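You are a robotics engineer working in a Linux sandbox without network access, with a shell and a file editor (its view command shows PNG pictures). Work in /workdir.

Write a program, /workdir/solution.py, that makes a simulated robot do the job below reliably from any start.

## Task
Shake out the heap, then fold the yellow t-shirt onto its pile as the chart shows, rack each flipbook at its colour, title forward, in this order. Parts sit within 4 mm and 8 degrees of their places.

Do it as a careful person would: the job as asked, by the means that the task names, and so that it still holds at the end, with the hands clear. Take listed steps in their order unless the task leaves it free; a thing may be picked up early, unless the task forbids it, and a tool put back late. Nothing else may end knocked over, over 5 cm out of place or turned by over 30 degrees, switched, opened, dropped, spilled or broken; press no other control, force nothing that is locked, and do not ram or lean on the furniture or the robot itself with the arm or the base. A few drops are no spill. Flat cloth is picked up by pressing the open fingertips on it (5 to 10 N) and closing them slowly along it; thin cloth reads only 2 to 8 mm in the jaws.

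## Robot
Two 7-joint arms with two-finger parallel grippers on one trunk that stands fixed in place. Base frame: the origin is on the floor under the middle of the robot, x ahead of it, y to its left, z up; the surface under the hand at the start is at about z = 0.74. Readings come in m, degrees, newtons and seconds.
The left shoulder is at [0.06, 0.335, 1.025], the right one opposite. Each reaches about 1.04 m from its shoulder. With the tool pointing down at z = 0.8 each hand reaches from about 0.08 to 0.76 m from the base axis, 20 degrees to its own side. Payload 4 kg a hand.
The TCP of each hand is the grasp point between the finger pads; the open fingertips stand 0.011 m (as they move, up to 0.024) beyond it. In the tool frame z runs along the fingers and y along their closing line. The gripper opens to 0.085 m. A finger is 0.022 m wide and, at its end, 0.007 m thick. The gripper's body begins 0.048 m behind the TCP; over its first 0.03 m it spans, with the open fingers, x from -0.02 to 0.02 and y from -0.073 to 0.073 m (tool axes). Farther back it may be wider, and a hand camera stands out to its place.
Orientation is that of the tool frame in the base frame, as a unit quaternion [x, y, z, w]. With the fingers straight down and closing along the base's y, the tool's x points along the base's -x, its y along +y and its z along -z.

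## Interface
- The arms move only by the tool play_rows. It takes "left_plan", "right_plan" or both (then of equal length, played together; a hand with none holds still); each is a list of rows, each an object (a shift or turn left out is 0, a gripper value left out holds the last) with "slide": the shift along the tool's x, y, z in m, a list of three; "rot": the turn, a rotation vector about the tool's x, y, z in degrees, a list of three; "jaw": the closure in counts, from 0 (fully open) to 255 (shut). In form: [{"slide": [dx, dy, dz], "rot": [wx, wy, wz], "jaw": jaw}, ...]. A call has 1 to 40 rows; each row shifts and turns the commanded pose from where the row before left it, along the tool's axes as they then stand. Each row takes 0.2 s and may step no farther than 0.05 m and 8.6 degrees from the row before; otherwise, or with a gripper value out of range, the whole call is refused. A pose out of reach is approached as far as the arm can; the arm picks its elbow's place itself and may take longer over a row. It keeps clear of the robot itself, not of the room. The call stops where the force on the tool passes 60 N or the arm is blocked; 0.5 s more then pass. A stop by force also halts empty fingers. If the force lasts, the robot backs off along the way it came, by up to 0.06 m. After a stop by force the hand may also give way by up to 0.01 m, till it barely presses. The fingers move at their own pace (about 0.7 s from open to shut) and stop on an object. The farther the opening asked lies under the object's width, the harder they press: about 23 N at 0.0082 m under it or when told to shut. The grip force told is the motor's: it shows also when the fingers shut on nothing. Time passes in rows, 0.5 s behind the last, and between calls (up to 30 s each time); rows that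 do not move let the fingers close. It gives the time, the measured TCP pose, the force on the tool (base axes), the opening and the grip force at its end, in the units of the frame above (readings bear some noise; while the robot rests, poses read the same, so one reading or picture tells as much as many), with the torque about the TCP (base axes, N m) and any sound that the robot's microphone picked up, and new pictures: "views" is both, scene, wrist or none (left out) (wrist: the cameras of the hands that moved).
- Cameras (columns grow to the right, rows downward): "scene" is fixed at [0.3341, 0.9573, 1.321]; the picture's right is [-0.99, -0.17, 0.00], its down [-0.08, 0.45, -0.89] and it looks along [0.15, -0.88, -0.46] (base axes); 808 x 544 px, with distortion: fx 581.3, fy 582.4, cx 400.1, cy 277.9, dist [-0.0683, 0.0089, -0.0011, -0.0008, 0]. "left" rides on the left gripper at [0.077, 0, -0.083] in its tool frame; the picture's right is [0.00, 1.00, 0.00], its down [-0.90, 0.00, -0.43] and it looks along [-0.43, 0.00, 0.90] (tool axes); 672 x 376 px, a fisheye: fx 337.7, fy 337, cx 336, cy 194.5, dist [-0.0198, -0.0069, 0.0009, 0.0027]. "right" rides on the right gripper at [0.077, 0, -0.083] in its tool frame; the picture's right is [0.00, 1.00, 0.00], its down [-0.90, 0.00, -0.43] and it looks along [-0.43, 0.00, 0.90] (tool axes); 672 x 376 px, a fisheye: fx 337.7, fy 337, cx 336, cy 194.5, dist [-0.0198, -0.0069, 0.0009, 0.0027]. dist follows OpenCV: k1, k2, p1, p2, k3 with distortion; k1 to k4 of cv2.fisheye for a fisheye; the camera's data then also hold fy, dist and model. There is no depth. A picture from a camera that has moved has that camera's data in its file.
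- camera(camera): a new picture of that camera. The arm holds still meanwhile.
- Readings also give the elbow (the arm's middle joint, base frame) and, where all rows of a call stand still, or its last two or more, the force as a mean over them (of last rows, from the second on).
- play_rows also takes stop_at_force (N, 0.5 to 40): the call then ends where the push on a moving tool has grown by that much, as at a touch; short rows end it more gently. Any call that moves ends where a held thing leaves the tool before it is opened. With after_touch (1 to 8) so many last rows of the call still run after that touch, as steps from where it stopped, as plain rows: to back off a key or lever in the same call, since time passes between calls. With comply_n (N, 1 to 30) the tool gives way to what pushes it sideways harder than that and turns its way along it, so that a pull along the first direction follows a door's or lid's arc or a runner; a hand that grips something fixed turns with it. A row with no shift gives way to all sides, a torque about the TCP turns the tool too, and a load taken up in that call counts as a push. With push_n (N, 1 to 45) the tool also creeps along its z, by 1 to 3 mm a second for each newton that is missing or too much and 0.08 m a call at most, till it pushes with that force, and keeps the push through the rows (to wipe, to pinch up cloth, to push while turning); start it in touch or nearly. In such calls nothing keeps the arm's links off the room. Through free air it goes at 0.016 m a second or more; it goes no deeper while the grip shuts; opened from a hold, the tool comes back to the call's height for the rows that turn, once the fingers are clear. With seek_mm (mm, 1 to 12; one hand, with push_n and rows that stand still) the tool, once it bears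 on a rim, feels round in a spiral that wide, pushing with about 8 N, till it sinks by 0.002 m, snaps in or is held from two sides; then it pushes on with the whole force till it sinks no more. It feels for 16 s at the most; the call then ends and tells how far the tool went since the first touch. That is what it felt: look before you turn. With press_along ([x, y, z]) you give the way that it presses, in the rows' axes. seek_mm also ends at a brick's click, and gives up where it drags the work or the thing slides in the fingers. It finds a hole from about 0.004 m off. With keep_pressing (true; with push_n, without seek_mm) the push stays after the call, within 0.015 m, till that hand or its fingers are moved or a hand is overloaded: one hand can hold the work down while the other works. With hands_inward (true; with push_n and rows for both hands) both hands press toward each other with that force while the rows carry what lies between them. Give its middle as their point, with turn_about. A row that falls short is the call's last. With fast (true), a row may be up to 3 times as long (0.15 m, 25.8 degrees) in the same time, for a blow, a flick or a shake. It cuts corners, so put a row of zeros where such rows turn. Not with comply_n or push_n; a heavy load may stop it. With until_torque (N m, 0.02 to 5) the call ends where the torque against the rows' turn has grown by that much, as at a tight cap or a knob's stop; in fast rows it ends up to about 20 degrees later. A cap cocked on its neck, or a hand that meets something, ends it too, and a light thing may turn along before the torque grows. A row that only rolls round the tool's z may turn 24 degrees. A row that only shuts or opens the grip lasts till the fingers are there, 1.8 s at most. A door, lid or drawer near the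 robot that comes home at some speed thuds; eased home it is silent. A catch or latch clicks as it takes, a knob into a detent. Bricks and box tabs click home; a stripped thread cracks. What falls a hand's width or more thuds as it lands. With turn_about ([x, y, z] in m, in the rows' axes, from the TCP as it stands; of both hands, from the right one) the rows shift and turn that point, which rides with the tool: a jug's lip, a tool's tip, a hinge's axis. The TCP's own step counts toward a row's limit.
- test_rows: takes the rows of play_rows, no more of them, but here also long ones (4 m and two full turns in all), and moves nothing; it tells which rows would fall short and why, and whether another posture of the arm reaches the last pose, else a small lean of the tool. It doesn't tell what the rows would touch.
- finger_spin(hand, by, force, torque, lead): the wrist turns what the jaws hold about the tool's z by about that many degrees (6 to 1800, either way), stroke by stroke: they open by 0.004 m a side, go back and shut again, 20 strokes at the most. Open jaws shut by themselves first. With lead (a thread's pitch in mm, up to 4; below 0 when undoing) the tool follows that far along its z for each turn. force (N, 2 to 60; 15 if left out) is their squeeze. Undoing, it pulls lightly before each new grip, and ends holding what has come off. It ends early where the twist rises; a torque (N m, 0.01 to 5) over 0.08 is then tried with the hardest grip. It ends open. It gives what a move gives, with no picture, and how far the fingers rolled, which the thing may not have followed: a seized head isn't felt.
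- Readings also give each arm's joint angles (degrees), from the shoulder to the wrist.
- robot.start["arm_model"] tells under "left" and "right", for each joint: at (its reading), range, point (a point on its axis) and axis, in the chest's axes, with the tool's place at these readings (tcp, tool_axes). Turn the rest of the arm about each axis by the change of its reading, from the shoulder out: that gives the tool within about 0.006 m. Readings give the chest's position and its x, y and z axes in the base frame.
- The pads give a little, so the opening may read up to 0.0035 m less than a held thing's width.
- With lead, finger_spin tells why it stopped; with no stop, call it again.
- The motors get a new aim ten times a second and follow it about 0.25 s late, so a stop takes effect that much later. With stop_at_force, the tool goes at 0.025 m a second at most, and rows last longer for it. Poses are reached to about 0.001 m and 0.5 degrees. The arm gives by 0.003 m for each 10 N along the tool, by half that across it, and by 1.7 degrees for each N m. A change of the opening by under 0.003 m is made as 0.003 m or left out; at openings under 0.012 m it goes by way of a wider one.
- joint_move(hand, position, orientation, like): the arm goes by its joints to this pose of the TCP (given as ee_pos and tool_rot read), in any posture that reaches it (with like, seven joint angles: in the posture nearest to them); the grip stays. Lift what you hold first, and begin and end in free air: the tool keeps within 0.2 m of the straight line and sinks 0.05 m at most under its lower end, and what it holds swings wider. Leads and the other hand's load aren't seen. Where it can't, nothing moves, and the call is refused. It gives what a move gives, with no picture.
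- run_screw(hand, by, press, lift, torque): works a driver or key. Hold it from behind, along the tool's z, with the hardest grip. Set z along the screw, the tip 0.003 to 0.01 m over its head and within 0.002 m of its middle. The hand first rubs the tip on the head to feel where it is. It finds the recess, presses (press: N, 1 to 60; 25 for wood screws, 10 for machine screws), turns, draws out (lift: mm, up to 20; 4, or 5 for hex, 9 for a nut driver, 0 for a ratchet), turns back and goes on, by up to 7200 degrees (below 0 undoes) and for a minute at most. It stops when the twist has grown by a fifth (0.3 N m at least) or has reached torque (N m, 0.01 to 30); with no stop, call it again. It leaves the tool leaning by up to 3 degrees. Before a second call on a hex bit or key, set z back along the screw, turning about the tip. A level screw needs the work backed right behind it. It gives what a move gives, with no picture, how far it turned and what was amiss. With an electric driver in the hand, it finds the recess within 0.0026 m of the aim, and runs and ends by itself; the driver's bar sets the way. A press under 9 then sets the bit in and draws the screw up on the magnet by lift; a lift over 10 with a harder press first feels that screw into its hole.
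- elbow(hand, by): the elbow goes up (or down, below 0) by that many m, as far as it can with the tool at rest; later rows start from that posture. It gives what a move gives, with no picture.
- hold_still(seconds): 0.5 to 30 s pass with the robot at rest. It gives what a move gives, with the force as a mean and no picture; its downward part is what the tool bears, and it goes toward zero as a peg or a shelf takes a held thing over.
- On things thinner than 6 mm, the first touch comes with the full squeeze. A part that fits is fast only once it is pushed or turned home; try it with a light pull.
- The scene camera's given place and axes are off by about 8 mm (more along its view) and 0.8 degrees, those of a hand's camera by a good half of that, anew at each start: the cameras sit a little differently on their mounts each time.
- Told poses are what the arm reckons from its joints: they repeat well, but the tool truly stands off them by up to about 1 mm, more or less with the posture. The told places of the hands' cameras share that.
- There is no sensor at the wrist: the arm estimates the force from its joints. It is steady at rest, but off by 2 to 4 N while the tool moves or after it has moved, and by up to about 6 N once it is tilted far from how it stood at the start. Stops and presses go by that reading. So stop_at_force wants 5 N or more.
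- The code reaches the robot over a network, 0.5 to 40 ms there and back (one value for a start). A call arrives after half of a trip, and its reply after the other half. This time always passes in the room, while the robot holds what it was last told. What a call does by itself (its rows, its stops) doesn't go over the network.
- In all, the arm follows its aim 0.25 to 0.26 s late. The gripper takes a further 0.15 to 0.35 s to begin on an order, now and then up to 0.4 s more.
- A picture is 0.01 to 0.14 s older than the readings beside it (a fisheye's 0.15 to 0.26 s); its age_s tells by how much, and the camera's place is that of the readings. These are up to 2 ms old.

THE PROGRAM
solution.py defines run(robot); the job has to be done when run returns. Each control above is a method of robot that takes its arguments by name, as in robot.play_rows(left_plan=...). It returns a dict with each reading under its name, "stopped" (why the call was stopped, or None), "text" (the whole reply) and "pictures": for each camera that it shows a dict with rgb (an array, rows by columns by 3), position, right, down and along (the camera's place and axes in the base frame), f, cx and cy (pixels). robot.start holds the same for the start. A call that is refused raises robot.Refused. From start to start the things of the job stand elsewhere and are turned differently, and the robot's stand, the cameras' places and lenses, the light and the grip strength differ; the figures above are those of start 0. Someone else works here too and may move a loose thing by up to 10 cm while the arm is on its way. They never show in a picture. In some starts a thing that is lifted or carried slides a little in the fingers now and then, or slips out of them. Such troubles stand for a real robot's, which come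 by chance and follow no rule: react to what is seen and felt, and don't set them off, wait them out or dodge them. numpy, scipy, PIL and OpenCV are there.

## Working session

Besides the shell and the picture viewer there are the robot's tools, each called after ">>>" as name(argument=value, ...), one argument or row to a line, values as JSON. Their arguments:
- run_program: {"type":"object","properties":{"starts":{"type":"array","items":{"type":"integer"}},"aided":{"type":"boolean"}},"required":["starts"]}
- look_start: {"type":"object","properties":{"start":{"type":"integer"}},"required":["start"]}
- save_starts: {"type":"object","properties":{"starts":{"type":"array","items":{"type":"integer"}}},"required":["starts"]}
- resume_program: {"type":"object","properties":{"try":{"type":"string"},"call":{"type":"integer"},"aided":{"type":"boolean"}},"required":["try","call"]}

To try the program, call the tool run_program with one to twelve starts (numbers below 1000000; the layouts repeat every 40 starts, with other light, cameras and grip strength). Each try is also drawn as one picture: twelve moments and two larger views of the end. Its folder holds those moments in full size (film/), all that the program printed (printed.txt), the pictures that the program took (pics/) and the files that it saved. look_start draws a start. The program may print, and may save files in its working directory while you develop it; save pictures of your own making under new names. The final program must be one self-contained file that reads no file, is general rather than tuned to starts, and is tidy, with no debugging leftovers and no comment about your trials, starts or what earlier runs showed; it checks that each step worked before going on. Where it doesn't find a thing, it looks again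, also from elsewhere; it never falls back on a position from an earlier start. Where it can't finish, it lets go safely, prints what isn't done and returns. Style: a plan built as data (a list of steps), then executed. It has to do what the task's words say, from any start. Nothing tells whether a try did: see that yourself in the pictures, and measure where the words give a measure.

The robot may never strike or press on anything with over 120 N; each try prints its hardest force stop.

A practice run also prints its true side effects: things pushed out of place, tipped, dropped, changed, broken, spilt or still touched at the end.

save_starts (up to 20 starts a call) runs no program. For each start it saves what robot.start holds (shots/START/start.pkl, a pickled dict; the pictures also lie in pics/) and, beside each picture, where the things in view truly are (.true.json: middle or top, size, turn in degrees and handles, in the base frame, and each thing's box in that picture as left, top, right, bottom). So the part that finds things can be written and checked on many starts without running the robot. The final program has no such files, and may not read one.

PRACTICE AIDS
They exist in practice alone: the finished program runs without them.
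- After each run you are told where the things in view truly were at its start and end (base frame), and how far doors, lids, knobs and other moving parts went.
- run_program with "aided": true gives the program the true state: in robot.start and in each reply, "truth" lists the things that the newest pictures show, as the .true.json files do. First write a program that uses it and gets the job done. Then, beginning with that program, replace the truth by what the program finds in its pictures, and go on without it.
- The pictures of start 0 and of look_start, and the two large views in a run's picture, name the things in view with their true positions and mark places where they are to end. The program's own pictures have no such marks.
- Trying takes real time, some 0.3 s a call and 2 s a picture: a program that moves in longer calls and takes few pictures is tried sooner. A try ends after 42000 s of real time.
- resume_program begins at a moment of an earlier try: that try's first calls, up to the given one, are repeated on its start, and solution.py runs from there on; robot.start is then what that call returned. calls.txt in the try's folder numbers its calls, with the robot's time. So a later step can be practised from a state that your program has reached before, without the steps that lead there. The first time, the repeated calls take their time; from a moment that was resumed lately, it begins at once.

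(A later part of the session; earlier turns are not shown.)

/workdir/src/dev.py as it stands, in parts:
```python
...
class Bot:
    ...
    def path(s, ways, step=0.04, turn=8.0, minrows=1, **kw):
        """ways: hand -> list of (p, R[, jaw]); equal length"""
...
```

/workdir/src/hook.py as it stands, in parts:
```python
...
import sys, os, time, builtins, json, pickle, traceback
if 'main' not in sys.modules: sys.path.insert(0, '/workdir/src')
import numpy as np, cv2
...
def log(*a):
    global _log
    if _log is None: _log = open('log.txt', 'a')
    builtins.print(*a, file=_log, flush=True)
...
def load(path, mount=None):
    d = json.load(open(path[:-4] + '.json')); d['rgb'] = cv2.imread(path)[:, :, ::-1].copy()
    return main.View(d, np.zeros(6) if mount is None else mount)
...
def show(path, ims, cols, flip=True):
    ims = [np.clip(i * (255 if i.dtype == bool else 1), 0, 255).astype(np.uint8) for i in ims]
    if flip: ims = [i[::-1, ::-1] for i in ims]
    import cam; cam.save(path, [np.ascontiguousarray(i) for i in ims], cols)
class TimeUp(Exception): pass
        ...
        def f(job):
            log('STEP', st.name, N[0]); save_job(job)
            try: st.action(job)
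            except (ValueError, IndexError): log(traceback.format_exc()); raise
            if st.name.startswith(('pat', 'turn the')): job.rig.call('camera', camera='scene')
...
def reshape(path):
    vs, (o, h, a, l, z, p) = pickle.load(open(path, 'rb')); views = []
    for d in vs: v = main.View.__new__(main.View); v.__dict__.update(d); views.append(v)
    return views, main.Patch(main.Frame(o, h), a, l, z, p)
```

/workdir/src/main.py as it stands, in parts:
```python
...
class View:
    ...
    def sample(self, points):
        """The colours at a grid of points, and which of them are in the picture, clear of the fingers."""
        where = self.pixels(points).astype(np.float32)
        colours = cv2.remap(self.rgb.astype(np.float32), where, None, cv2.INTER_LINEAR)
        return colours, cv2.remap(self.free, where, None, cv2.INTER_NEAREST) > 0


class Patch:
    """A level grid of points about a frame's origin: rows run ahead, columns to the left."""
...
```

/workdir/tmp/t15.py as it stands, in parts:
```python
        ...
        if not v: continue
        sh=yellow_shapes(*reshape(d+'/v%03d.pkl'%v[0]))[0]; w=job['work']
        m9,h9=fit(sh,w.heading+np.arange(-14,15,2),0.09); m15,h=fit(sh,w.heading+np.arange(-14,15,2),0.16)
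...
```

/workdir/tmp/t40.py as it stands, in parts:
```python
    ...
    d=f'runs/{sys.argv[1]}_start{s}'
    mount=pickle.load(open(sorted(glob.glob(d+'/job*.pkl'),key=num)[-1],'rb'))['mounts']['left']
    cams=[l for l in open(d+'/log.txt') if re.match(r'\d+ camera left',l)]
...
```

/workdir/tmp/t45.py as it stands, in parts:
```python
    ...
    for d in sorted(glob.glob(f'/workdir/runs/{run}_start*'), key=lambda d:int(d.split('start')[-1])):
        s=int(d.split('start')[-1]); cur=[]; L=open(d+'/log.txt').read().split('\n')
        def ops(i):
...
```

View /workdir/tmp/m.png

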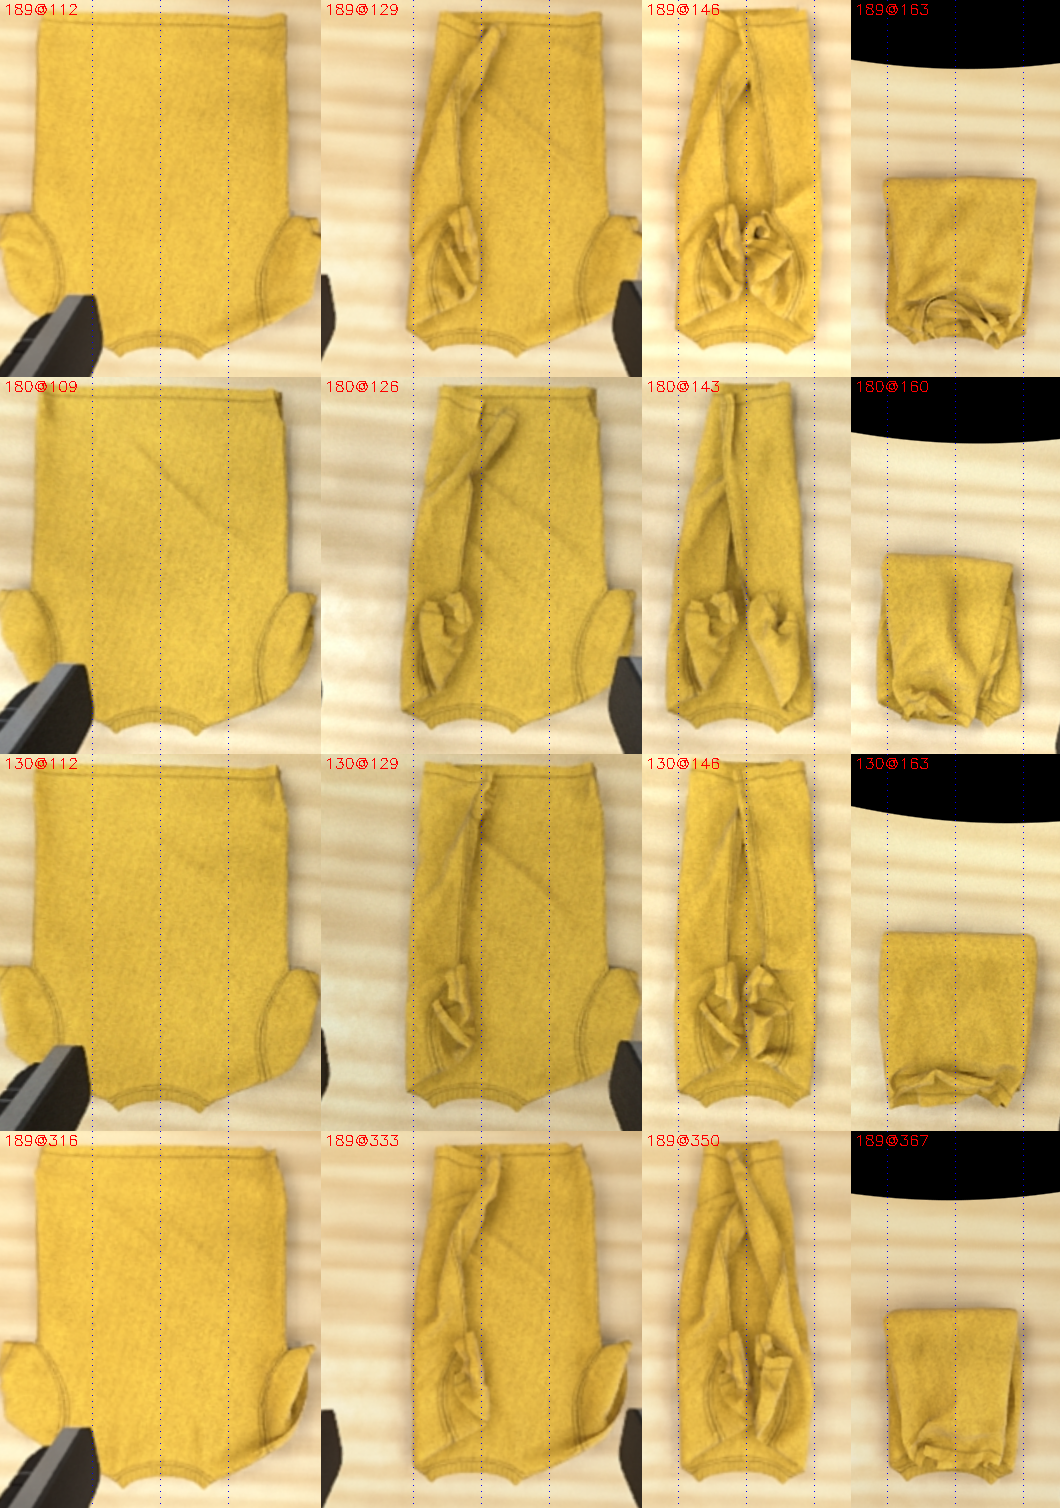

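```bash
cd /workdir; cat > tmp/t50.py <<'E'
"""runs -> all stacked views (in the pile's frame) of a run"""
import sys; sys.path.insert(0,'/workdir/src')
from hook import *
import glob,re
def enh(im):
    g=im.mean(2); im=im+1.2*(g-cv2.GaussianBlur(g,(0,0),4))[...,None]
    return np.clip(im*min(1,215/np.percentile(im[...,0],70)),0,255).astype(np.uint8)[::-1,::-1].copy()
ims=[]
for d in sorted(glob.glob(f'/workdir/runs/{sys.argv[1]}_start*')):
    for l in open(d+'/log.txt'):
        m=re.match(r'(\d+) camera .*check_stack',l)
        if not m or not os.path.exists(d+'/v%03d.pkl'%int(m[1])): continue
        n=int(m[1]); job=pickle.load(open([f for f in sorted(glob.glob(d+'/job*.pkl')) if int(f[-7:-4])<n][-1],'rb'))
        views,patch=reshape(d+'/v%03d.pkl'%n)
        im=enh(views[0].sample(Patch(job['pile'],0.14,0.13,patch.z,0.001).points)[0])
        h,w=im.shape[:2]; a,b=109.5,91
        cv2.rectangle(im,(int(w/2-b),int(h/2-a)),(int(w/2+b),int(h/2+a)),(0,0,255),1)
        cv2.putText(im,d.split('start')[1]+'@%d'%n,(3,14),0,0.5,(255,0,0),1); ims.append(im)
c=int(sys.argv[2])
while len(ims)%c: ims.append(ims[0]*0)
show('/workdir/tmp/m.png',ims,c,flip=False)
E
python3 tmp/t50.py 039 7
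```

```text
(no output)
```

View /workdir/tmp/m.png

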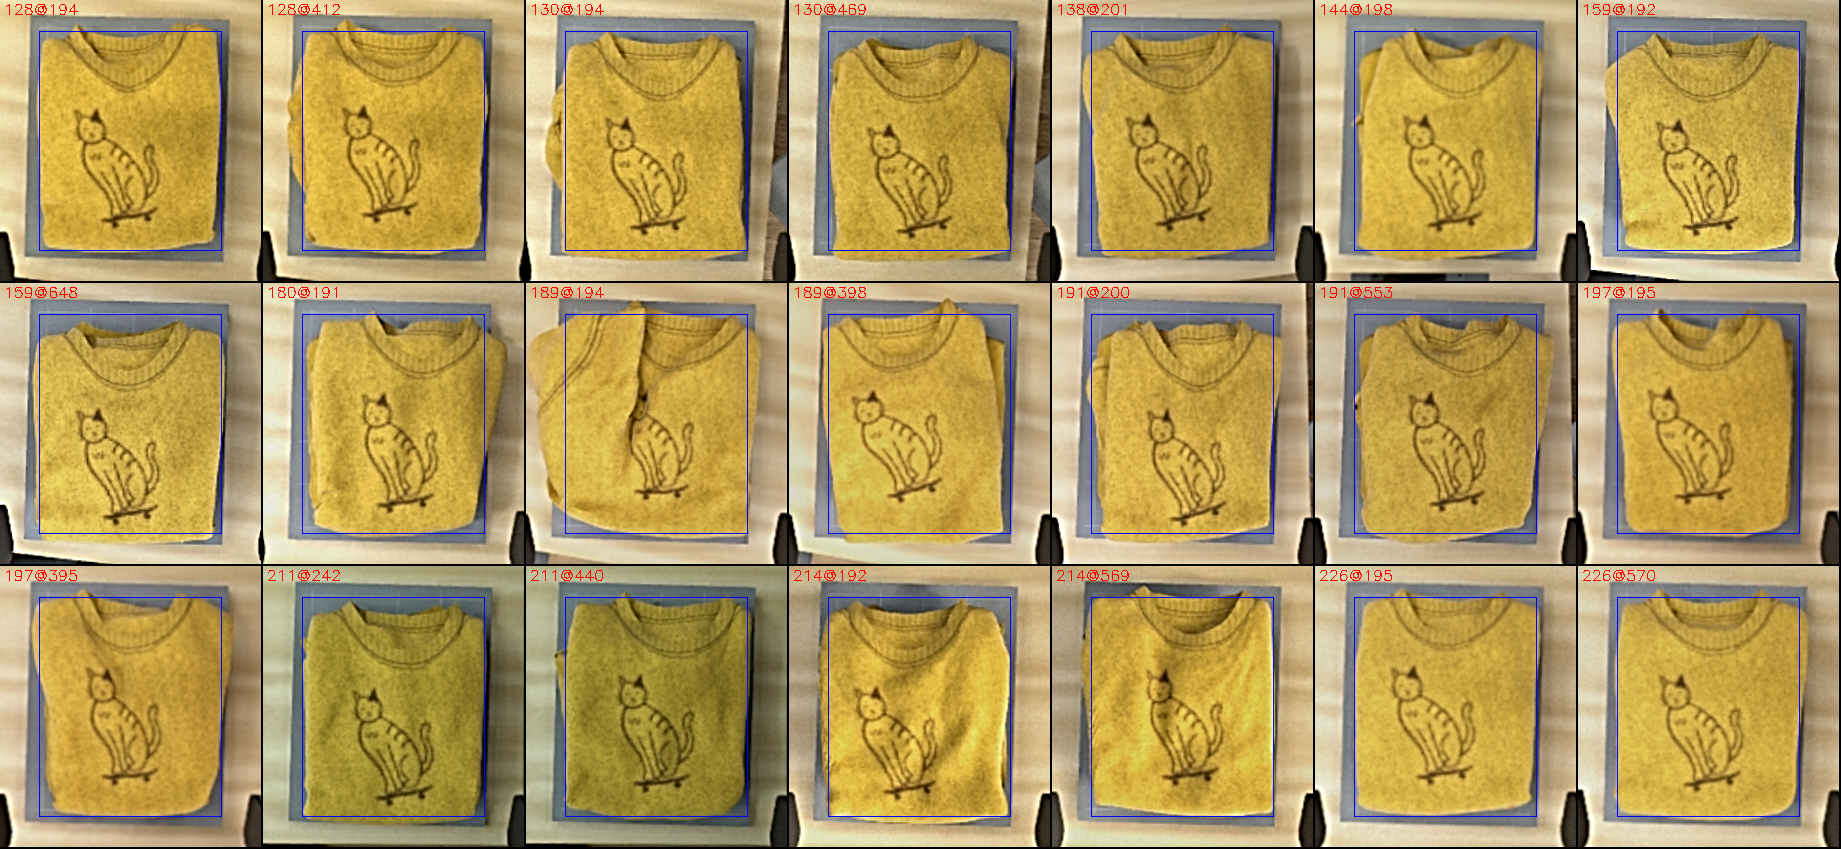

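```bash
cd /workdir; cp -r src/parts tmp/parts_039; cat src/parts/40_findrack.py src/parts/45_findfallen.py src/parts/60_survey.py
```

```text
# ---------------------------------------------------------------- finding the rack and the books

def shades(colours):
    """Colours as brightness (at half weight) and two opponent tints, all logarithmic."""
    red, green, blue = np.moveaxis(np.log(np.asarray(colours, np.float32) + 16.0), -1, 0)
    return np.stack([(red + green + blue) / 6.0, red - green, (red + green) / 2.0 - blue], -1)


def disc(radius):
    span = np.arange(-int(radius) - 1, int(radius) + 2)
    return np.clip(radius + 0.5 - np.hypot(span[:, None], span[None, :]), 0, 1).astype(np.float32)


def dot_contrast(view, patch, colour=None):
    """How much a dot-sized disc, of this colour if one is given, stands out from plain wood at each point."""
    colours, seen = view.sample(patch.points)
    kernel = disc(DOT_RADIUS / patch.pitch)
    mean = cv2.filter2D(shades(colours), -1, kernel / kernel.sum())
    gap = round(2.6 * DOT_RADIUS / patch.pitch)
    before, after = np.roll(mean, gap, 1), np.roll(mean, -gap, 1)
    contrast = np.linalg.norm(mean - (before + after) / 2, axis=-1) - np.linalg.norm(before - after, axis=-1)
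    wooden = np.minimum(before[..., 2], after[..., 2]) > 0.05
    alike = colour is None or np.linalg.norm((mean - shades(colour))[..., 1:], axis=-1) < 0.35
    return np.maximum(contrast, 0.0) * (seen & wooden & alike)


def spot_rack(view, colours=UNKNOWN):
    """The rack's frame, roughly, from all six dots or from two of known colours; None if it does not show."""
    best, pitch = (0.0, None), 0.002
    for heading in range(-30, 31, 5):
        frame, scores = Frame(view.place, heading), []
        patches = [Patch(frame, 0.36, 0.6, z, pitch) for z in DOTS[:, 2]]
        for dot, patch, colour in zip(DOTS, patches, colours):
            contrast = ndimage.maximum_filter(dot_contrast(view, patch, colour), 3)
            scores.append(np.roll(contrast, -np.round(dot[:2] / pitch).astype(int), (0, 1)))
        scores = np.sort(scores, 0)
        score = scores[:3].mean(0) * (scores[0] > 0.02) if colours is UNKNOWN else scores[:-1].sum(0)
        if score.max() > best[0]:
            cell = np.unravel_index(score.argmax(), score.shape)
            best = (score.max(), Frame(patches[0].point(*cell), heading))
    return best[1] if best[0] > 0.15 else None


def measure_dots(view, rack, known=UNKNOWN):
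    """The places, by their numbers, and the colours (None where one is hidden) of the rack's dots."""
    places, colours = {}, list(UNKNOWN)
    for i, dot in enumerate(DOTS):
        patch = Patch(rack.moved(*dot[:2]), 0.014, 0.032, dot[2], 0.0004)
        near = np.hypot(patch.ahead[:, None], patch.left[None, :]) < 0.009
        contrast = dot_contrast(view, patch, known[i]) * near
        if contrast.max() < 0.12:
            continue
        row, column = np.unravel_index(contrast.argmax(), contrast.shape)
        patch = Patch(Frame(patch.point(row, column), rack.heading), 0.0085, 0.012, dot[2], 0.0004)
        sample = view.sample(patch.points)[0]
        radius = np.hypot(patch.ahead[:, None], patch.left[None, :])
        colour, wood = np.median(sample[radius < 0.003], 0), np.median(sample[:, [0, -1]], (0, 1))
        inside = (sample - wood) @ (colour - wood) > 0.5 * np.sum((colour - wood) ** 2)
        inside = ndimage.binary_opening(inside & (radius < 0.0085), disc(10) > 0.5)
        if 0.7 < inside.sum() * patch.pitch ** 2 / (np.pi * DOT_RADIUS ** 2) < 1.3:
            places[i], colours[i] = patch.point(*ndimage.center_of_mass(inside)), colour
    return places, colours


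def calibrate_by_dots(views, rack):
    """Fit the views' common mount so that they all show the rack in one place, and return that place."""
    mount = views[0].mount
    seen = [(view, DOTS[i], view.pixels(place)) for view in views for i, place in measure_dots(view, rack)[0].items()]

    def misses(scaled):
        mount[:] = scaled[:6] * MOUNT_ERROR
        frame = rack.moved(*scaled[6:] * (0.01, 0.01, 3.0))
        return np.concatenate([scaled, *(2 * (view.pixels(frame.point(*dot)) - pixel) for view, dot, pixel in seen)])

    scaled = least_squares(misses, np.zeros(9), loss="soft_l1").x
    print("dots", len(seen), np.sqrt(np.mean(misses(scaled)[9:] ** 2)) / 2, mount)
    mount[:] = scaled[:6] * MOUNT_ERROR
    return rack.moved(*scaled[6:] * (0.01, 0.01, 3.0))


def measure_rack(view, rack, known=UNKNOWN):
    """The rack's exact frame and its dots' colours, or None."""
    places, colours = measure_dots(view, rack, known)
    if len(places) < (len(DOTS) if known is UNKNOWN else 2):
        return None
    model, found = DOTS[list(places)], np.array(list(places.values()))[:, :2]

    def misses(pose):
        return (Frame(pose, pose[2]).point(*model.T)[:, :2] - found).ravel()

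    fit = least_squares(misses, [*rack.origin[:2], rack.heading], loss="cauchy", f_scale=0.0007,
                        x_scale=[0.001, 0.001, 1.0])
    return (Frame(fit.x, fit.x[2]), colours) if np.median(np.abs(fit.fun)) < 0.0015 else None


def book_face_score(view, patch, colour):
    """How well an even, sharply bounded face of a book's colour and cross-section fits at each point."""
    sample, seen = view.sample(patch.points)
    shade = shades(sample)
    thick, wide = round(BOOK_THICK / patch.pitch / 2), round(BOOK_WIDE / patch.pitch / 2)
    rim = round(0.002 / patch.pitch)
    inner = (2 * (wide - rim) + 1, 2 * (thick - rim) + 1)
    mean = cv2.blur(shade, inner)
    unevenness = np.sum(cv2.blur(shade ** 2, inner) - mean ** 2, -1)
    edges = []
    for axis, half, strip in ((0, thick, (inner[0], rim | 1)), (1, wide, (rim | 1, inner[1]))):
        band = cv2.blur(shade, strip)
        step = np.linalg.norm(np.roll(band, rim, axis) - np.roll(band, -rim, axis), axis=-1)
        edges += [np.log(np.roll(step, side * half, axis) + 0.02) for side in (1, -1)]
    mismatch = np.sum((mean - shades(colour)) ** 2, -1) / 0.45 ** 2
    visible = cv2.blur(seen.astype(np.float32), inner) > 0.5
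    return np.exp(np.mean(edges, 0) - mismatch) / (1.0 + unevenness / 0.08 ** 2) * visible


def find_book(view, around, reach, colour, top):
    """The frame of the top face, at height `top`, of the upright book of this colour; or None."""
    found = around
    for span, pitch, turns in ((reach, 0.001, range(-12, 13, 4)), ((0.002, 0.002), 0.0004, np.arange(-3, 3.1, 0.75))):
        fits = []
        for by in turns:
            patch = Patch(found.moved(0, 0, by), span[0] + 0.012, span[1] + 0.034, top, pitch)
            within = (np.abs(patch.ahead[:, None]) <= span[0]) & (np.abs(patch.left[None, :]) <= span[1])
            score = book_face_score(view, patch, colour) * within
            cell = np.unravel_index(score.argmax(), score.shape)
            fits.append((score[cell], Frame(patch.point(*cell), patch.frame.heading)))
        best, found = max(fits, key=lambda fit: fit[0])
    return found if best > 0.13 else None


def held_book(view, place, axes):
    """The middle of a held book's foot, in the tool's frame, and how far the book is swung toward the camera."""
    back, side, top = BOOK_SIZE / 2 - (0, 0.0002, 0)
    across, along = np.linspace(-0.022, 0.022, 10), np.linspace(0.003 - top, 0.015, 10)
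    rims = np.array([grid(back, side, along), grid(back, -side, along), grid(back, across, -top),
                     grid(back, across, top), grid(-back, across, top)])
    outward = np.array([(0, 1, 0), (0, -1, 0), (1, 0, 0), (-0.5, 0, 0.5), (-1, 0, 0)])[:, None]
    face = grid(back, (-0.022, 0.0, 0.022), np.linspace(0.008 - top, top - 0.004, 7))

    def in_tool(spots, swing, length, aside, offset):
        thick, wide, tall = spots.reshape(-1, 3).T
        sin, cos, down = np.sin(np.radians(swing)), np.cos(np.radians(swing)), length - top - tall
        return np.stack([down * sin + (thick + offset) * cos, aside + wide, down * cos - (thick + offset) * sin], -1)

    def scores(tried, reach):
        outer, inner, within = (shades(view.sample(place + in_tool(spots, *tried.T[..., None]) @ axes.T)[0])
                                for spots in (rims + reach * outward, rims - reach * outward, face))
        steps = np.linalg.norm(outer - inner, axis=-1).reshape(len(tried), len(rims), -1).mean(-1)
        unlikely = np.log(1.0 + within.var(1).sum(-1) / 0.2 ** 2) + (tried[:, 3] / 0.012) ** 2
        return np.log(steps + 0.02) @ (0.25, 0.25, 0.25, 0.06, 0.19) - unlikely

    best = vec(-10.0, BOOK_HANGS + 0.01, 0.0, 0.0)
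    for reach, pitches, counts in ((0.0012, (0.8, 0.0015, 0.0015, 0.004), (45, 14, 1, 1)),
                                   (0.0008, (0.5, 0.001, 0.0005, 0.0015), (8, 6, 2, 3)),
                                   (0.0006, (0.15, 0.0004, 0.0002, 0.0005), (7, 5, 3, 3))):
        tried = best + grid(*(pitch * np.arange(-count, count + 1) for pitch, count in zip(pitches, counts)))
        score = scores(tried, reach)
        best = tried[score.argmax()]
    print("held", best, score.max())
    return in_tool(vec(0.0, 0.0, -top), *best)[0], best[0]
# ---------------------------------------------------------------- finding a book that has fallen

# How a book comes to rest: the means and the spreads of its middle's height, its heading, pitch and roll.
LIKELY_POSES = np.array([((0.07, 0, 0, 0), (0.015, 12, 20, 8)), ((0.06, 0, 30, 0), (0.02, 12, 30, 8)),
                         ((0.015, 0, 90, 0), (0.01, 180, 8, 8)), ((0.015, 0, -90, 0), (0.01, 180, 8, 8)),
                         ((0.038, 0, 0, 100), (0.006, 15, 8, 10)), ((0.038, 0, 0, -100), (0.006, 15, 8, 10)),
                         ((0.045, 0, 0, 0), (0.02, 180, 180, 180))])


def rack_height(rack, points):
    """The height of the rack's tiers, of the holders before them, or else of the table, under each point."""
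    ahead, left = np.moveaxis(rack.local(points), -1, 0)
    tier = np.minimum(np.floor((ahead - DOTS[0, 0] + 0.012) / TIER_DEEP), 2)
    on_board = (ahead > BOARD_ENDS[0]) & (ahead < BOARD_ENDS[1]) & (np.abs(left) < RACK_HALF)
    return np.where(on_board, np.where(tier < 0, HOLDER_TOP, DOTS[0, 2] + POCKET_DEPTH + TIER_HIGH * tier), TABLE)


def inside_books(books, points):
    """Which points lie in one of these upright books, each given as its frame and the height of its top."""
    inside = np.zeros(points.shape[:-1], bool)
    for book, top in books:
        inside |= np.all(np.abs(book.local(points)) < BOOK_SIZE[:2] / 2 + 0.001, -1) & (points[..., 2] < top)
    return inside


def book_skin(pitch):
    """Spots on a book (x to its back, y to its left, z to its top): places, area vectors, and which are white."""
    steps = [np.linspace(-length / 2, length / 2, 2 * round(length / pitch) + 1)[1::2] for length in BOOK_SIZE]
    places, areas = [], []
    for axis, side in itertools.product(range(3), (1, -1)):
        face = grid(*steps[:axis], side * BOOK_SIZE[axis] / 2, *steps[axis + 1:])
        places.append(face)
        areas += [side * np.eye(3)[axis] * BOOK_SIZE.prod() / BOOK_SIZE[axis] / len(face)] * len(face)
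    places, areas = np.concatenate(places), np.array(areas)
    label = (areas[:, 0] < 0) & (np.abs(places[:, 1]) < 0.0235) & (np.abs(places[:, 2] - 0.0115) < 0.036)
    pages = (areas[:, 0] == 0) & (places[:, 2] < 0.04)
    return places, areas, label | pages


def book_evidence(job, slot, view, patch):
    """How much each point of a patch speaks for a coloured and for a white part of a pocket's book."""
    sample, seen = view.sample(patch.points)
    dots = shades(job.colours)
    black = dots[dots[:, 0].argmin()]
    shade, wanted = shades(sample) - black, dots[slot] - black
    if wanted.any():
        tint = (shade[..., 1] + 1j * shade[..., 2]) / (wanted[1] + 1j * wanted[2])
        off = np.maximum(np.abs(np.angle(tint)) / 0.42, 1.12 / np.maximum(np.abs(tint), 0.1))
    else:
        off = np.maximum(np.linalg.norm(shade[..., 1:], axis=-1) / 0.35, np.exp(4 * (shade[..., 0] - 0.04)))
        seen &= job.rack.local(patch.points)[..., 0] > TABLE_EDGE
    own = 1 / (1 + off ** 8)
    white = np.exp(-np.sum((shade[..., 1:] - (0.0, 0.05)) ** 2, -1) / 0.12 ** 2) * np.clip(8 * shade[..., 0] - 1, 0, 1)
    evidence = np.stack([1.25 * own - 0.2, 0.6 * white - 0.6 * own - 0.15], -1) * seen[..., None] - 0.05
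    return evidence.astype(np.float32)


def fit_book(job, slot, others, views, around, reach):
    """The score, middle and axes of the book's pose near a point that explains the views best."""
    patch = Patch(Frame(around), 1.4 * reach + 0.17, 1.4 * reach + 0.17, TABLE, 0.001)
    maps = [book_evidence(job, slot, view, patch).swapaxes(0, 1) for view in views]
    random = job.random

    def evidence(points, eye, picture, blur):
        flat = eye[:2] + (points[..., :2] - eye[:2]) * ((eye[2] - TABLE) / (eye[2] - points[..., 2:]))
        cells = ((flat - patch.points[0, 0, :2]) / patch.pitch).astype(np.float32)
        return cv2.remap(cv2.blur(picture, (blur, blur)), cells, None, cv2.INTER_LINEAR)

    def scores(middles, turns, spread):
        places, areas, white = book_skin(0.0025 + 0.006 * spread)
        matrices = turns.as_matrix()
        points = middles[:, None] + places @ matrices.transpose(0, 2, 1)
        sunk = np.maximum(TABLE - points[..., 2].min(1), rack_height(job.rack, middles) + 0.004 - middles[:, 2]).clip(0)
        afloat = np.maximum((points[:, ::5, 2] - rack_height(job.rack, points[:, ::5])).min(1) - 0.025, 0.0)
        clash = inside_books(others, np.stack([middles, middles + 0.04 * matrices[..., 2]])).any(0)
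        total = 0.0001 * matrices[:, 2, 2] - 0.05 * (sunk + afloat) - 0.002 * clash
        for view, picture in zip(views, maps):
            sights = np.einsum("nij,ni->nj", matrices, view.place - middles)
            shown = np.maximum(sights @ areas.T, 0.0) / np.linalg.norm(sights, axis=1, keepdims=True)
            found = evidence(points, view.place, picture, 2 * round(5 * spread) + 1)
            total += np.sum(shown * np.where(white, found[..., 1], found[..., 0]), 1) / len(views)
        return total

    spots = at_height(around, TABLE) + random.uniform((-reach, -reach, 0.005), (reach, reach, 0.11), (1000, 200, 3))
    votes = sum(evidence(spots, view.place, picture.clip(0), 55)[..., 0].clip(0) ** 0.5
                for view, picture in zip(views, maps))
    middles = spots.reshape(-1, 3)[random.choice(np.argsort(-votes.ravel())[:int(300 / reach ** 2)], 21000)]
    middles += random.normal(0, 0.01, middles.shape)
    guesses = random.normal(*np.moveaxis(random.choice(LIKELY_POSES, len(middles)), 1, 0))
    middles[:, 2] = TABLE + guesses[:, 0]
    turns = Rotation.from_euler("ZYX", guesses[:, 1:] + (job.rack.heading, 0, 0), degrees=True)
    flips = Rotation.from_rotvec(np.pi * np.vstack([np.eye(3), np.zeros((21, 3))]))
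    kept = np.argsort(-scores(middles, turns, 1.0))[:200]
    for spread in np.geomspace(1.0, 0.05, 28):
        parents, child = np.repeat(kept, len(flips)), np.tile(np.arange(len(flips)), len(kept))
        jolt = spread * random.normal(size=(len(child), 6)) * (child > 3)[:, None]
        middles = middles[parents] + 0.005 * jolt[:, :3]
        turns = turns[parents] * flips[child] * Rotation.from_rotvec(0.15 * jolt[:, 3:])
        score = scores(middles, turns, spread).reshape(len(kept), -1)
        kept = np.arange(len(kept)) * len(flips) + score.argmax(1)
        kept = kept[np.argsort(-score.max(1))[:max(6, int(0.86 * len(kept)))]]
    print("fit", score.max(), middles[kept[0]], turns[kept[0]].as_euler("ZYX", degrees=True))
    return score.max(), middles[kept[0]], turns[kept[0]].as_matrix()
# ---------------------------------------------------------------- survey

# Camera places, from what they look at: ahead, left, height, and the tool's heading.
CALIBRATION_STATIONS = ((0, 0.11, 0.28, -70), (0.03, 0.06, 0.25, -30), (0, 0, 0.32, 0),
                        (0.06, -0.05, 0.25, 30), (0, -0.11, 0.28, 70))
SEARCH_STATIONS = np.array([(-0.11, 0.1, 0.27, -20), (0.12, 0.1, 0.27, -20), (0.12, -0.1, 0.27, 20),
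                            (-0.11, -0.1, 0.27, 20)])


class Job:
    """The robot and what has been found out about the work."""

    def __init__(self, robot):
        self.rig = Rig(robot)
        self.rack = self.colours = self.pile = None
        self.pile_home = None   # where the pile belongs, while it is pushed from there
        self.work = None        # frame of the free table, where the collar is to lie
        self.shirt = None       # frame of the spread shirt, from its collar toward its hem
        self.last_seen = None   # where to look for the shirt first
        self.spread = None      # its shape as it lay spread
        self.stacked = False    # whether it lies on the pile
        self.holding = set()    # the hands that have cloth in them
        self.filled = []        # for each pocket, whether it was seen to hold its book
        self.astray = Counter()     # for each pocket, how often in a row its book failed to get there
        self.random = np.random.default_rng(0)


def nearer_hand(point):
    return min(HANDS, key=lambda hand: np.linalg.norm(point - SHOULDER[hand]))


def look_down(job, hand, frame, height):
    target = frame.point(0.0)
    job.rig.travel(hand, *sight(hand, target + height * UP, target, frame.heading))
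    job.rig.settle()
    return job.rig.look(hand)


def views_round(job, hand, target, stations=CALIBRATION_STATIONS):
    """Pictures of a spot from several sides."""
    views = []
    for ahead, left, height, heading in stations:
        job.rig.travel(hand, *sight(hand, target + vec(ahead, left, height), target, heading), slack=0.1)
        job.rig.settle()
        views.append(job.rig.look(hand))
    return views


def overviews(job, hand):
    """Pictures from high above one place after another on a hand's side of the table."""
    for ahead, aside in ((0.53, 0.31), (0.5, 0.6), (0.5, 0.02), (0.75, 0.3), (0.36, 0.3)):
        yield look_down(job, hand, Frame(vec(ahead, SIDE[hand] * aside)), 0.52)


def survey_rack(job):
    for view in overviews(job, "left"):
        rough = spot_rack(view)
        if rough:
            job.work = rough.moved(-0.236, -0.35)
            park(job, "right")
            near = look_down(job, "left", rough.moved(-0.03), 0.34)
            rough = spot_rack(near)
        if rough:
            views = [view, near] + views_round(job, "left", rough.point(-0.05, 0, TABLE + 0.05))
            measured = measure_rack(near, calibrate_by_dots(views, calibrate_by_dots(views, rough)))
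            if measured:
                job.rack, job.colours = measured
                return
    raise Trouble("the rack is not to be seen")


def look_at_pile(job, around, z):
    view = look_down(job, "right", around.moved(-0.025), 0.4)
    shapes = yellow_shapes([view], Patch(around, 0.17, 0.16, z, 0.001))
    return min(shapes, key=lambda shape: np.linalg.norm(around.local(shape.centre)), default=None)


def measure_pile(job, pile):
    """The exact frame of the pile that lies about here, or None."""
    for _ in range(3):
        shape = look_at_pile(job, pile, PILE_TOP - 0.012)
        if shape is None:
            return None
        (pile, length, width), before = box_of(shape, 0.0), pile
        if np.linalg.norm(pile.origin - before.origin) < 0.006:
            break
    print("pile", pile.origin, pile.heading, length, width)
    return pile if abs(length - FOLDED_LONG) < 0.04 and abs(width - 2 * FOLDED_HALF) < 0.04 else None


def survey_pile(job):
    park(job, "left")
    for view in overviews(job, "right"):
        shapes = yellow_shapes([view], Patch(Frame(view.place), 0.4, 0.65, PILE_TOP - 0.015, 0.002))
        rough = max(shapes, key=on_grey, default=None)
        if rough is None or on_grey(rough) < 0.4:
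            continue
        calibrate_by_features([view] + views_round(job, "right", rough.centre + vec(0.04, 0, 0)))
        print("right mount", job.rig.mounts["right"])
        job.pile = measure_pile(job, Frame(rough.centre))
        if job.pile:
            job.last_seen = next((other.centre for other in shapes if other is not rough), job.pile.point(0.3))
            job.work = work_frame(job)
            return
    raise Trouble("the pile is not to be seen")


def work_frame(job):
    """The free table between pile and rack: midway, but with room for a hand beside the books."""
    gap = -job.rack.local(job.pile.origin)[1]
    return job.rack.moved(-0.236, -np.clip(gap / 2 - 0.005, 0.328, 0.36))


def park(job, hand):
    """Take a hand out to its own side of the work, unless it is there already."""
    place = job.rig.pose(hand)[0]
    if SIDE[hand] * job.work.local(place)[1] < 0.3 or place[2] < TABLE + 0.2:
        spot = job.work.point(0.22, SIDE[hand] * 0.38, TABLE + 0.3)
        job.rig.travel(hand, *within_reach(hand, spot, facing(0, 15), give=0.2))


def hide_furniture(job, view):
    view.hide(job.pile, 0.13, 0.108, PILE_TOP)
    view.hide(job.rack.moved(-0.076), 0.165, 0.08, BOARD_TOP + BOOK_TALL)
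    return view


def observe(job, focus, offsets=(0.0,), height=0.5, z=TABLE + 0.008):
    """The shirt's shape from above `focus`, or None; several sideways offsets see round the fingers."""
    eye = nearer_hand(focus)
    park(job, OTHER[eye])
    views = []
    for left in offsets:
        views.append(hide_furniture(job, look_down(job, eye, Frame(focus).moved(-0.02, left), height)))
    shapes = yellow_shapes(views, Patch(Frame(focus), 0.36, 0.42, z, 0.002))
    return shapes[0] if shapes else None


def find_shirt(job):
    """The shirt's shape, wherever it lies."""
    foci = [job.last_seen] + [job.work.point(*spot) for spot in ((0.2, 0), (0.45, -0.35), (0.45, 0.1), (0.2, 0.45))]
    for focus in foci:
        for _ in range(3):
            shape = observe(job, focus, (0.11, -0.11), z=TABLE + 0.004)
            if shape is None:
                break
            job.last_seen = shape.centre
            if np.linalg.norm((shape.centre - focus)[:2]) < 0.11:
                return shape
            focus = shape.centre
    raise Trouble("the shirt is not to be seen")
```

```bash
cd /workdir; cat src/parts/70_books.py src/parts/75_fallen.py; cat src/build.py src/pack.py src/ed.py tmp/lint.py
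```

```text
# ---------------------------------------------------------------- racking the books

BOOK_LEAN = 8           # degrees; lets the camera see the back of a book that was leaning
DRAW = 0.025            # takes a book's foot out of its holder

# The tool's pose on a book, the way to draw the book out, the size between the fingers, and the book's own pose.
Grip = namedtuple("Grip", "place axes out size middle book_axes")


def pocket_of(job, slot):
    """The frame of a pocket and the height of its floor."""
    ahead, left, dot_z = DOTS[slot]
    return job.rack.moved(ahead + DOT_TO_POCKET, left), dot_z - 0.001


def look_at_rack(job):
    """Bring up to date where the rack is and which of its pockets hold their books."""
    for ahead in (0.02, 0.02, -0.06, 0.1, 0.02):
        view = look_down(job, "left", job.rack.moved(ahead), 0.37)
        measured = measure_rack(view, job.rack, job.colours)
        if measured:
            break
        job.rack = spot_rack(view, job.colours) or job.rack
    else:
        raise Trouble("the rack is not to be seen")
    job.rack = measured[0]
    pockets = [pocket_of(job, slot) for slot in range(len(DOTS))]
    job.filled = [find_book(view, pocket, (0.012, 0.007), colour, floor + BOOK_TALL) is not None
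                  for (pocket, floor), colour in zip(pockets, job.colours)]


def find_standing_book(job, slot):
    for ahead, left in ((-0.15, 0.0), (-0.1, 0.0), (-0.15, -0.12), (-0.15, 0.12)):
        view = look_down(job, "left", job.rack.moved(ahead, left), 0.37)
        book = find_book(view, job.rack.moved(-0.16, left), (0.09, 0.09), job.colours[slot], BOARD_TOP + BOOK_TALL)
        if book:
            return book
    raise Trouble("the book is not in its holder")


def over_pocket(job, slot):
    """Where the tool is with a book that hangs over its pocket, clear of the other books."""
    floors = [pocket_of(job, other)[1] for other, filled in enumerate(job.filled) if filled]
    return pocket_of(job, slot)[0].point(0, 0, max([BOARD_TOP + 0.005] + floors) + BOOK_TALL + 0.035 + BOOK_HANGS)


def upright_grip(job, slot, book, foot):
    """The grip on the width of a book that stands at height `foot`."""
    place = book.point(0, 0, foot + BOOK_HANGS)
    tips = [point - FINGER_TIP * UP for point in (place, over_pocket(job, slot))]
    leans = [lean_for("left", tips, heading, BOOK_LEAN) for heading in (book.heading, job.rack.heading)]
    axes = facing(book.heading, max(leans, key=lambda lean: abs(lean - BOOK_LEAN)))
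    return Grip(place, axes, UP, BOOK_WIDE, book.point(0, 0, foot + BOOK_TALL / 2), book.axes)


def has_book(job, size):
    return abs(job.rig.opening("left") - size) < 0.006


def take_book(job, grip):
    """Come down on a book, square to the fingers' closing line, grip it and draw it out a little."""
    rig, (place, axes) = job.rig, grip[:2]
    near = place + 0.04 * unit(UP - axes[2, 1] * axes[:, 1])
    rig.travel("left", at_height(near, max(place[2] + 0.1, TABLE + 0.23)), axes)
    rig.follow({"left": [(near, axes, jaw_for(grip.size + 0.013))] * 2})
    unloaded = rig.force("left")
    if rig.move({"left": (place, axes)}, stop_at_force=10) and np.linalg.norm(rig.pose("left")[0] - place) > 0.009:
        raise Trouble("the fingers met something beside the book")
    rig.jaws({"left": SHUT})
    if not has_book(job, grip.size):
        raise Trouble("the book is not in the fingers")
    rig.move({"left": (place + DRAW * grip.out, axes)})
    print("load", rig.force("left") - unloaded)
    if (unloaded - rig.force("left"))[2] > 6.5:
        rig.move({"left": (place, axes)}, stop_at_force=20)
        raise Trouble("the book is stuck")


def let_book_go(job, size=BOOK_WIDE):
    job.rig.jaws({"left": jaw_for(size + 0.008)})
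    job.rig.follow({"left": [job.rig.shifted("left", 0.07 * UP), (*job.rig.shifted("left", 0.08 * UP), OPEN)]})


def seat_book(job, pocket, floor, pivot):
    """See how the book hangs from `pivot`, in the tool's frame, and lower it upright into a pocket.

    Where it meets the rim, it is tried again a little to each side."""
    rig = job.rig
    for ahead, left in sorted(grid((0, -0.002, 0.002), (0, 0.002, -0.002)), key=np.linalg.norm):
        rig.settle()
        place, axes = rig.pose("left")
        foot, swing = held_book(rig.look("left"), place + axes @ pivot, axes)
        axes = facing(pocket.heading, -swing)
        seat = pocket.point(ahead, left, floor) - axes @ (pivot + foot)
        rig.follow({"left": [(at_height(seat, max(place[2], seat[2] + POCKET_DEPTH + 0.007)), axes)] * 2}, step=0.03)
        for force in (10, 14):
            rig.move({"left": (seat - 0.003 * UP, axes)}, stop_at_force=force)
            height = rig.pose("left")[0][2] - seat[2]
            print("short", ahead, left, height)
            if not 0.004 < height < POCKET_DEPTH - 0.004:
                break
        if height < 0.01:
            return
        rig.move({"left": rig.shifted("left", max(POCKET_DEPTH + 0.015 - height, 0.015) * UP)})
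    raise Trouble("the book would not go into its pocket")


def carry_book(job, slot, grip):
    """Take a book by its width and put it into its pocket or, failing that, back."""
    rig, (place, axes) = job.rig, grip[:2]
    (pocket, floor), over = pocket_of(job, slot), over_pocket(job, slot)
    pivot = axes.T @ (grip.middle + (BOOK_HANGS - BOOK_TALL / 2) * grip.book_axes[:, 2] - place)
    upright = pocket.axes @ grip.book_axes.T @ axes
    way = [(at_height(place + DRAW * grip.out, max(over[2], place[2] + 0.14)), axes), (over - upright @ pivot, upright)]
    take_book(job, grip)
    try:
        rig.follow({"left": way}, step=0.03)
        seat_book(job, pocket, floor, pivot)
    except Trouble:
        if rig.grips("left"):
            rig.follow({"left": way[::-1]}, step=0.03)
        raise
    let_book_go(job)


def rack_book(job, slot):
    look_at_rack(job)
    job.astray[slot] += 1
    if job.astray[slot] > 1:
        rack_fallen_book(job, slot)
    elif not job.filled[slot]:
        carry_book(job, slot, upright_grip(job, slot, find_standing_book(job, slot), BOARD_TOP))
    look_at_rack(job)
    if not job.filled[slot]:
        raise Trouble("the book is not in its pocket")
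    job.astray[slot] = 0


def check_rack(job):
    look_at_rack(job)
    if not all(job.filled):
        job.astray.update(slot for slot, filled in enumerate(job.filled) if not filled)
        raise Trouble(f"{job.filled.count(False)} of the pockets lack their books")
# ---------------------------------------------------------------- racking a book that has fallen

OVER_BOOKS = TABLE + 0.27
UPRIGHT, *LYING = np.eye(3), turn("y", 90), turn("y", -90), turn("x", 90), turn("x", -90)


def locate_book(job, slot, others, middle):
    """A book's middle and axes, as seen from all round a point and then from all round the book."""
    views = []
    for reach, scale in ((0.25, 1.3), (0.06, 1.0)):
        stations = SEARCH_STATIONS * (scale, scale, scale, 1)
        views += views_round(job, "left", at_height(middle, TABLE + 0.05), stations)
        score, middle, axes = fit_book(job, slot, others, views, middle, reach)
    if score < 0.00005:
        raise Trouble("the book is not to be seen")
    return middle, axes


def other_books(job, slot):
    """The frames and top heights of the other books that stand in pockets and holders."""
    view, books = look_down(job, "left", job.rack.moved(-0.15), 0.37), []
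    for other in set(range(len(DOTS))) - {slot}:
        book, foot = pocket_of(job, other)
        if not job.filled[other]:
            book = find_book(view, job.rack.moved(-0.16), (0.09, 0.09), job.colours[other], BOARD_TOP + BOOK_TALL)
            foot = BOARD_TOP
        if book:
            books.append((book, foot + BOOK_TALL))
    return books


def hand_spots(opening):
    """Points all over the fingers, the gripper's body and its camera, in the tool's frame."""
    inner = opening / 2
    boxes = (((-0.011, 0.011), (inner, inner + 0.008), (-0.02, 0.019)),
             ((-0.018, 0.018), (inner, inner + 0.03), (-0.048, -0.02)),
             ((-0.02, 0.02), (0, 0.073), (-0.078, -0.048)),
             ((-0.045, 0.045), (0, 0.05), (-0.3, -0.078)),
             ((0.045, 0.098), (0, 0.063), (-0.11, -0.07)))
    half = np.concatenate([grid(*(np.linspace(low, high, 2 + int((high - low) / 0.012)) for low, high in box))
                           for box in boxes])
    return np.concatenate([half, half * (1, -1, 1)])


def is_free(job, books, spots, place, axes):
    """Whether the left hand can come down to a pose, clear of the table, the rack and these books."""
    points = place + spots @ axes.T
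    if np.any(points[:, 2] < rack_height(job.rack, points) + 0.001) or inside_books(books, points).any():
        return False
    return reaches("left", place, axes) and reaches("left", at_height(place, OVER_BOOKS), axes)


def free_grips(job, books, middle, book_axes):
    """For each way the tool can point, the free grip nearest the book's top; with what it costs."""
    back, left, up = book_axes.T
    out = unit(UP + 3 * max(up[2] - 0.5, 0.0) * up)
    pad = grid(np.linspace(-0.01, 0.01, 8), 0.0, np.linspace(-0.018, 0.018, 13))
    shifts = grid((0, 0.004, -0.004, 0.007, -0.007), np.arange(0, 0.08, 0.015), np.arange(0, 0.025, 0.003))
    efforts = np.abs(shifts) @ (2000, 1000, 1000)
    for size, closing, across in ((BOOK_WIDE, left, back), (BOOK_THICK, back, left)):
        spots = hand_spots(size + 0.013)
        for lean, side in itertools.product(range(-176, 180, 8), (1, -1)):
            fingers = np.sin(np.radians(lean)) * across - np.cos(np.radians(lean)) * up
            axes = np.array([np.cross(side * closing, fingers), side * closing, fingers]).T
            steep = np.degrees(np.arccos(np.clip(-fingers[2], -1, 1)))
            if steep > 52:
                continue
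            places = middle + (BOOK_HANGS - BOOK_TALL / 2 - shifts[:, 1:2]) * up - (shifts * (1, 0, 1)) @ axes.T
            touching = np.abs((places[:, None] + pad @ axes.T - middle) @ book_axes) < BOOK_SIZE / 2
            overlaps = touching.all(-1).mean(-1)
            costs = efforts - 50 * overlaps + 1.6 * abs(lean - BOOK_LEAN) + steep + 150 * abs(closing[2])
            for i in np.argsort(costs):
                if overlaps[i] > 0.13 and is_free(job, books, spots, places[i], axes):
                    direct = size == BOOK_WIDE and side < 0 and -8 <= lean <= 32 and not shifts[i, 1]
                    yield costs[i] - 100 * direct, direct, Grip(places[i], axes, out, size, middle, book_axes)
                    break


def place_to_rest(job, books, grip, rest):
    """Where on the free table a gripped book can be put down in this attitude: a frame and the tool's pose."""
    spots, height = hand_spots(grip.size + 0.013), np.abs(rest[2]) @ BOOK_SIZE / 2
    offset, axes = rest @ grip.book_axes.T @ (grip.place - grip.middle), rest @ grip.book_axes.T @ grip.axes
    for by, ahead in itertools.product(sorted(range(-165, 181, 15), key=abs), (0.0, -0.1, 0.1, -0.18, 0.2)):
        spot = job.rack.moved(ahead, -0.24, by)
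        pose = spot.point(0, 0, TABLE + height + 0.01) + spot.axes @ offset, spot.axes @ axes
        from_above = spot.point(0, 0, TABLE + BOOK_HANGS), facing(spot.heading, 15)
        if is_free(job, books, spots, *pose) and (rest is not UPRIGHT or is_free(job, books, spots, *from_above)):
            return spot, pose
    return None


def put_book(job, grip, place, axes):
    """Take a book up and put it down on the table under this pose of the tool."""
    rig = job.rig
    take_book(job, grip)
    rig.move({"left": (at_height(rig.pose("left")[0], OVER_BOOKS), grip.axes)}, step=0.03)
    rig.travel("left", at_height(place, OVER_BOOKS), axes)
    rig.follow({"left": [(place + 0.012 * UP, axes)] * 2})
    rig.move({"left": (place - 0.02 * UP, axes)}, stop_at_force=7)
    let_book_go(job, grip.size)


def rack_by_grip(job, slot, books, grip, direct):
    """Rack a book in this grip, at once or after standing it on the table; False if the grip allows neither."""
    if not direct or not reaches("left", over_pocket(job, slot), job.rack.axes @ grip.book_axes.T @ grip.axes):
        standing = place_to_rest(job, books, grip, UPRIGHT)
        if standing is None:
            return False
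        spot, pose = standing
        print("stand", grip.place, grip.axes[:, 2], spot.origin, spot.heading)
        put_book(job, grip, *pose)
        view = look_down(job, "left", Frame(spot.origin), 0.37)
        book = find_book(view, spot, (0.025, 0.025), job.colours[slot], TABLE + BOOK_TALL)
        if book is None:
            raise Trouble("the book does not stand where it was put")
        grip = upright_grip(job, slot, book, TABLE)
    carry_book(job, slot, grip)
    return True


def lay_aside(job, books, grips):
    """Lay a book on the free table, where the fingers can get at its top, and return that place."""
    for grip, rest in itertools.product(grips, LYING):
        lying = (rest @ grip.book_axes.T @ grip.axes)[2, 2] < -0.35 and place_to_rest(job, books, grip, rest)
        if lying:
            print("aside", grip.place, grip.axes[:, 2], lying[0].origin, lying[0].heading)
            put_book(job, grip, *lying[1])
            return lying[0].origin
    raise Trouble("the fingers cannot get at the book where it lies")


def rack_fallen_book(job, slot):
    """Find a book in whatever pose and rack it. The more tries have failed, the more the grip is varied."""
    books, (pocket, floor) = other_books(job, slot), pocket_of(job, slot)
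    around, variety = job.rack.point(-0.05, -0.03), 25 * (job.astray[slot] - 2)
    for _ in range(2):
        middle, book_axes = locate_book(job, slot, books, around)
        if job.filled[slot] and np.linalg.norm(middle - pocket.point(0, 0, floor + BOOK_TALL / 2)) < 0.006:
            return
        options = sorted(free_grips(job, books, middle, book_axes),
                         key=lambda option: job.random.normal(option[0], variety))
        if any(rack_by_grip(job, slot, books, grip, direct) for _, direct, grip in options):
            return
        around = lay_aside(job, books, [grip for *_, grip in options])
    raise Trouble("the book cannot be stood up")
import glob
open('/workdir/src/main.py','w').write('\n\n'.join(open(f).read() for f in sorted(glob.glob('/workdir/src/parts/*.py'))))
"""solution.py = main + hook embedded + a dev run body (argv[1] file)"""
import sys
m=open('/workdir/src/main.py').read(); h=open('/workdir/src/hook.py').read(); body=open(sys.argv[1]).read()
open('/workdir/solution.py','w').write(f'''import sys, types, os
def module(name, source):
    made = sys.modules[name] = types.ModuleType(name); exec(compile(source, name + '.py', 'exec'), made.__dict__)
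module('main', {m!r})
module('hook', {h!r})
from hook import *
{body}''')
P='/workdir/src/parts/'
def sub(f,a,b):
    import glob
    f=glob.glob(P+f+'*')[0]
    s=open(f).read(); assert s.count(a)==1,(f,a,s.count(a)); open(f,'w').write(s.replace(a,b))
import ast,sys,builtins,symtable,re
f=sys.argv[1] if sys.argv[1:] else '/workdir/src/main.py'; src=open(f).read(); top=symtable.symtable(src,f,'exec')
defined={s.get_name() for s in top.get_symbols() if s.is_assigned() or s.is_imported() or s.is_namespace()}
def walk(t):
    for s in t.get_symbols():
        if s.is_global() and s.is_referenced() and s.get_name() not in defined and not hasattr(builtins,s.get_name()): print('undefined',s.get_name(),t.get_name())
        if t.get_type()=='function' and s.is_local() and not s.is_referenced() and not s.get_name().startswith(('_','.')) and len(re.findall(r'\b%s\b'%s.get_name(),src))<400 and not any(c.lookup(s.get_name()).is_free() for c in t.get_children() if s.get_name() in c.get_identifiers()): print('unused local',s.get_name(),t.get_name())
    for c in t.get_children(): walk(c)
walk(top)
for n in sorted(defined):
    if len(re.findall(r'\b%s\b'%n,src))<2: print('unused',n)
for n in ast.walk(ast.parse(src)):
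    if isinstance(n,ast.FunctionDef) and len(re.findall(r'\b%s\b'%n.name,src))<2: print('unused def',n.name)
print('long',[i+1 for i,l in enumerate(src.split('\n')) if len(l)>120])
```

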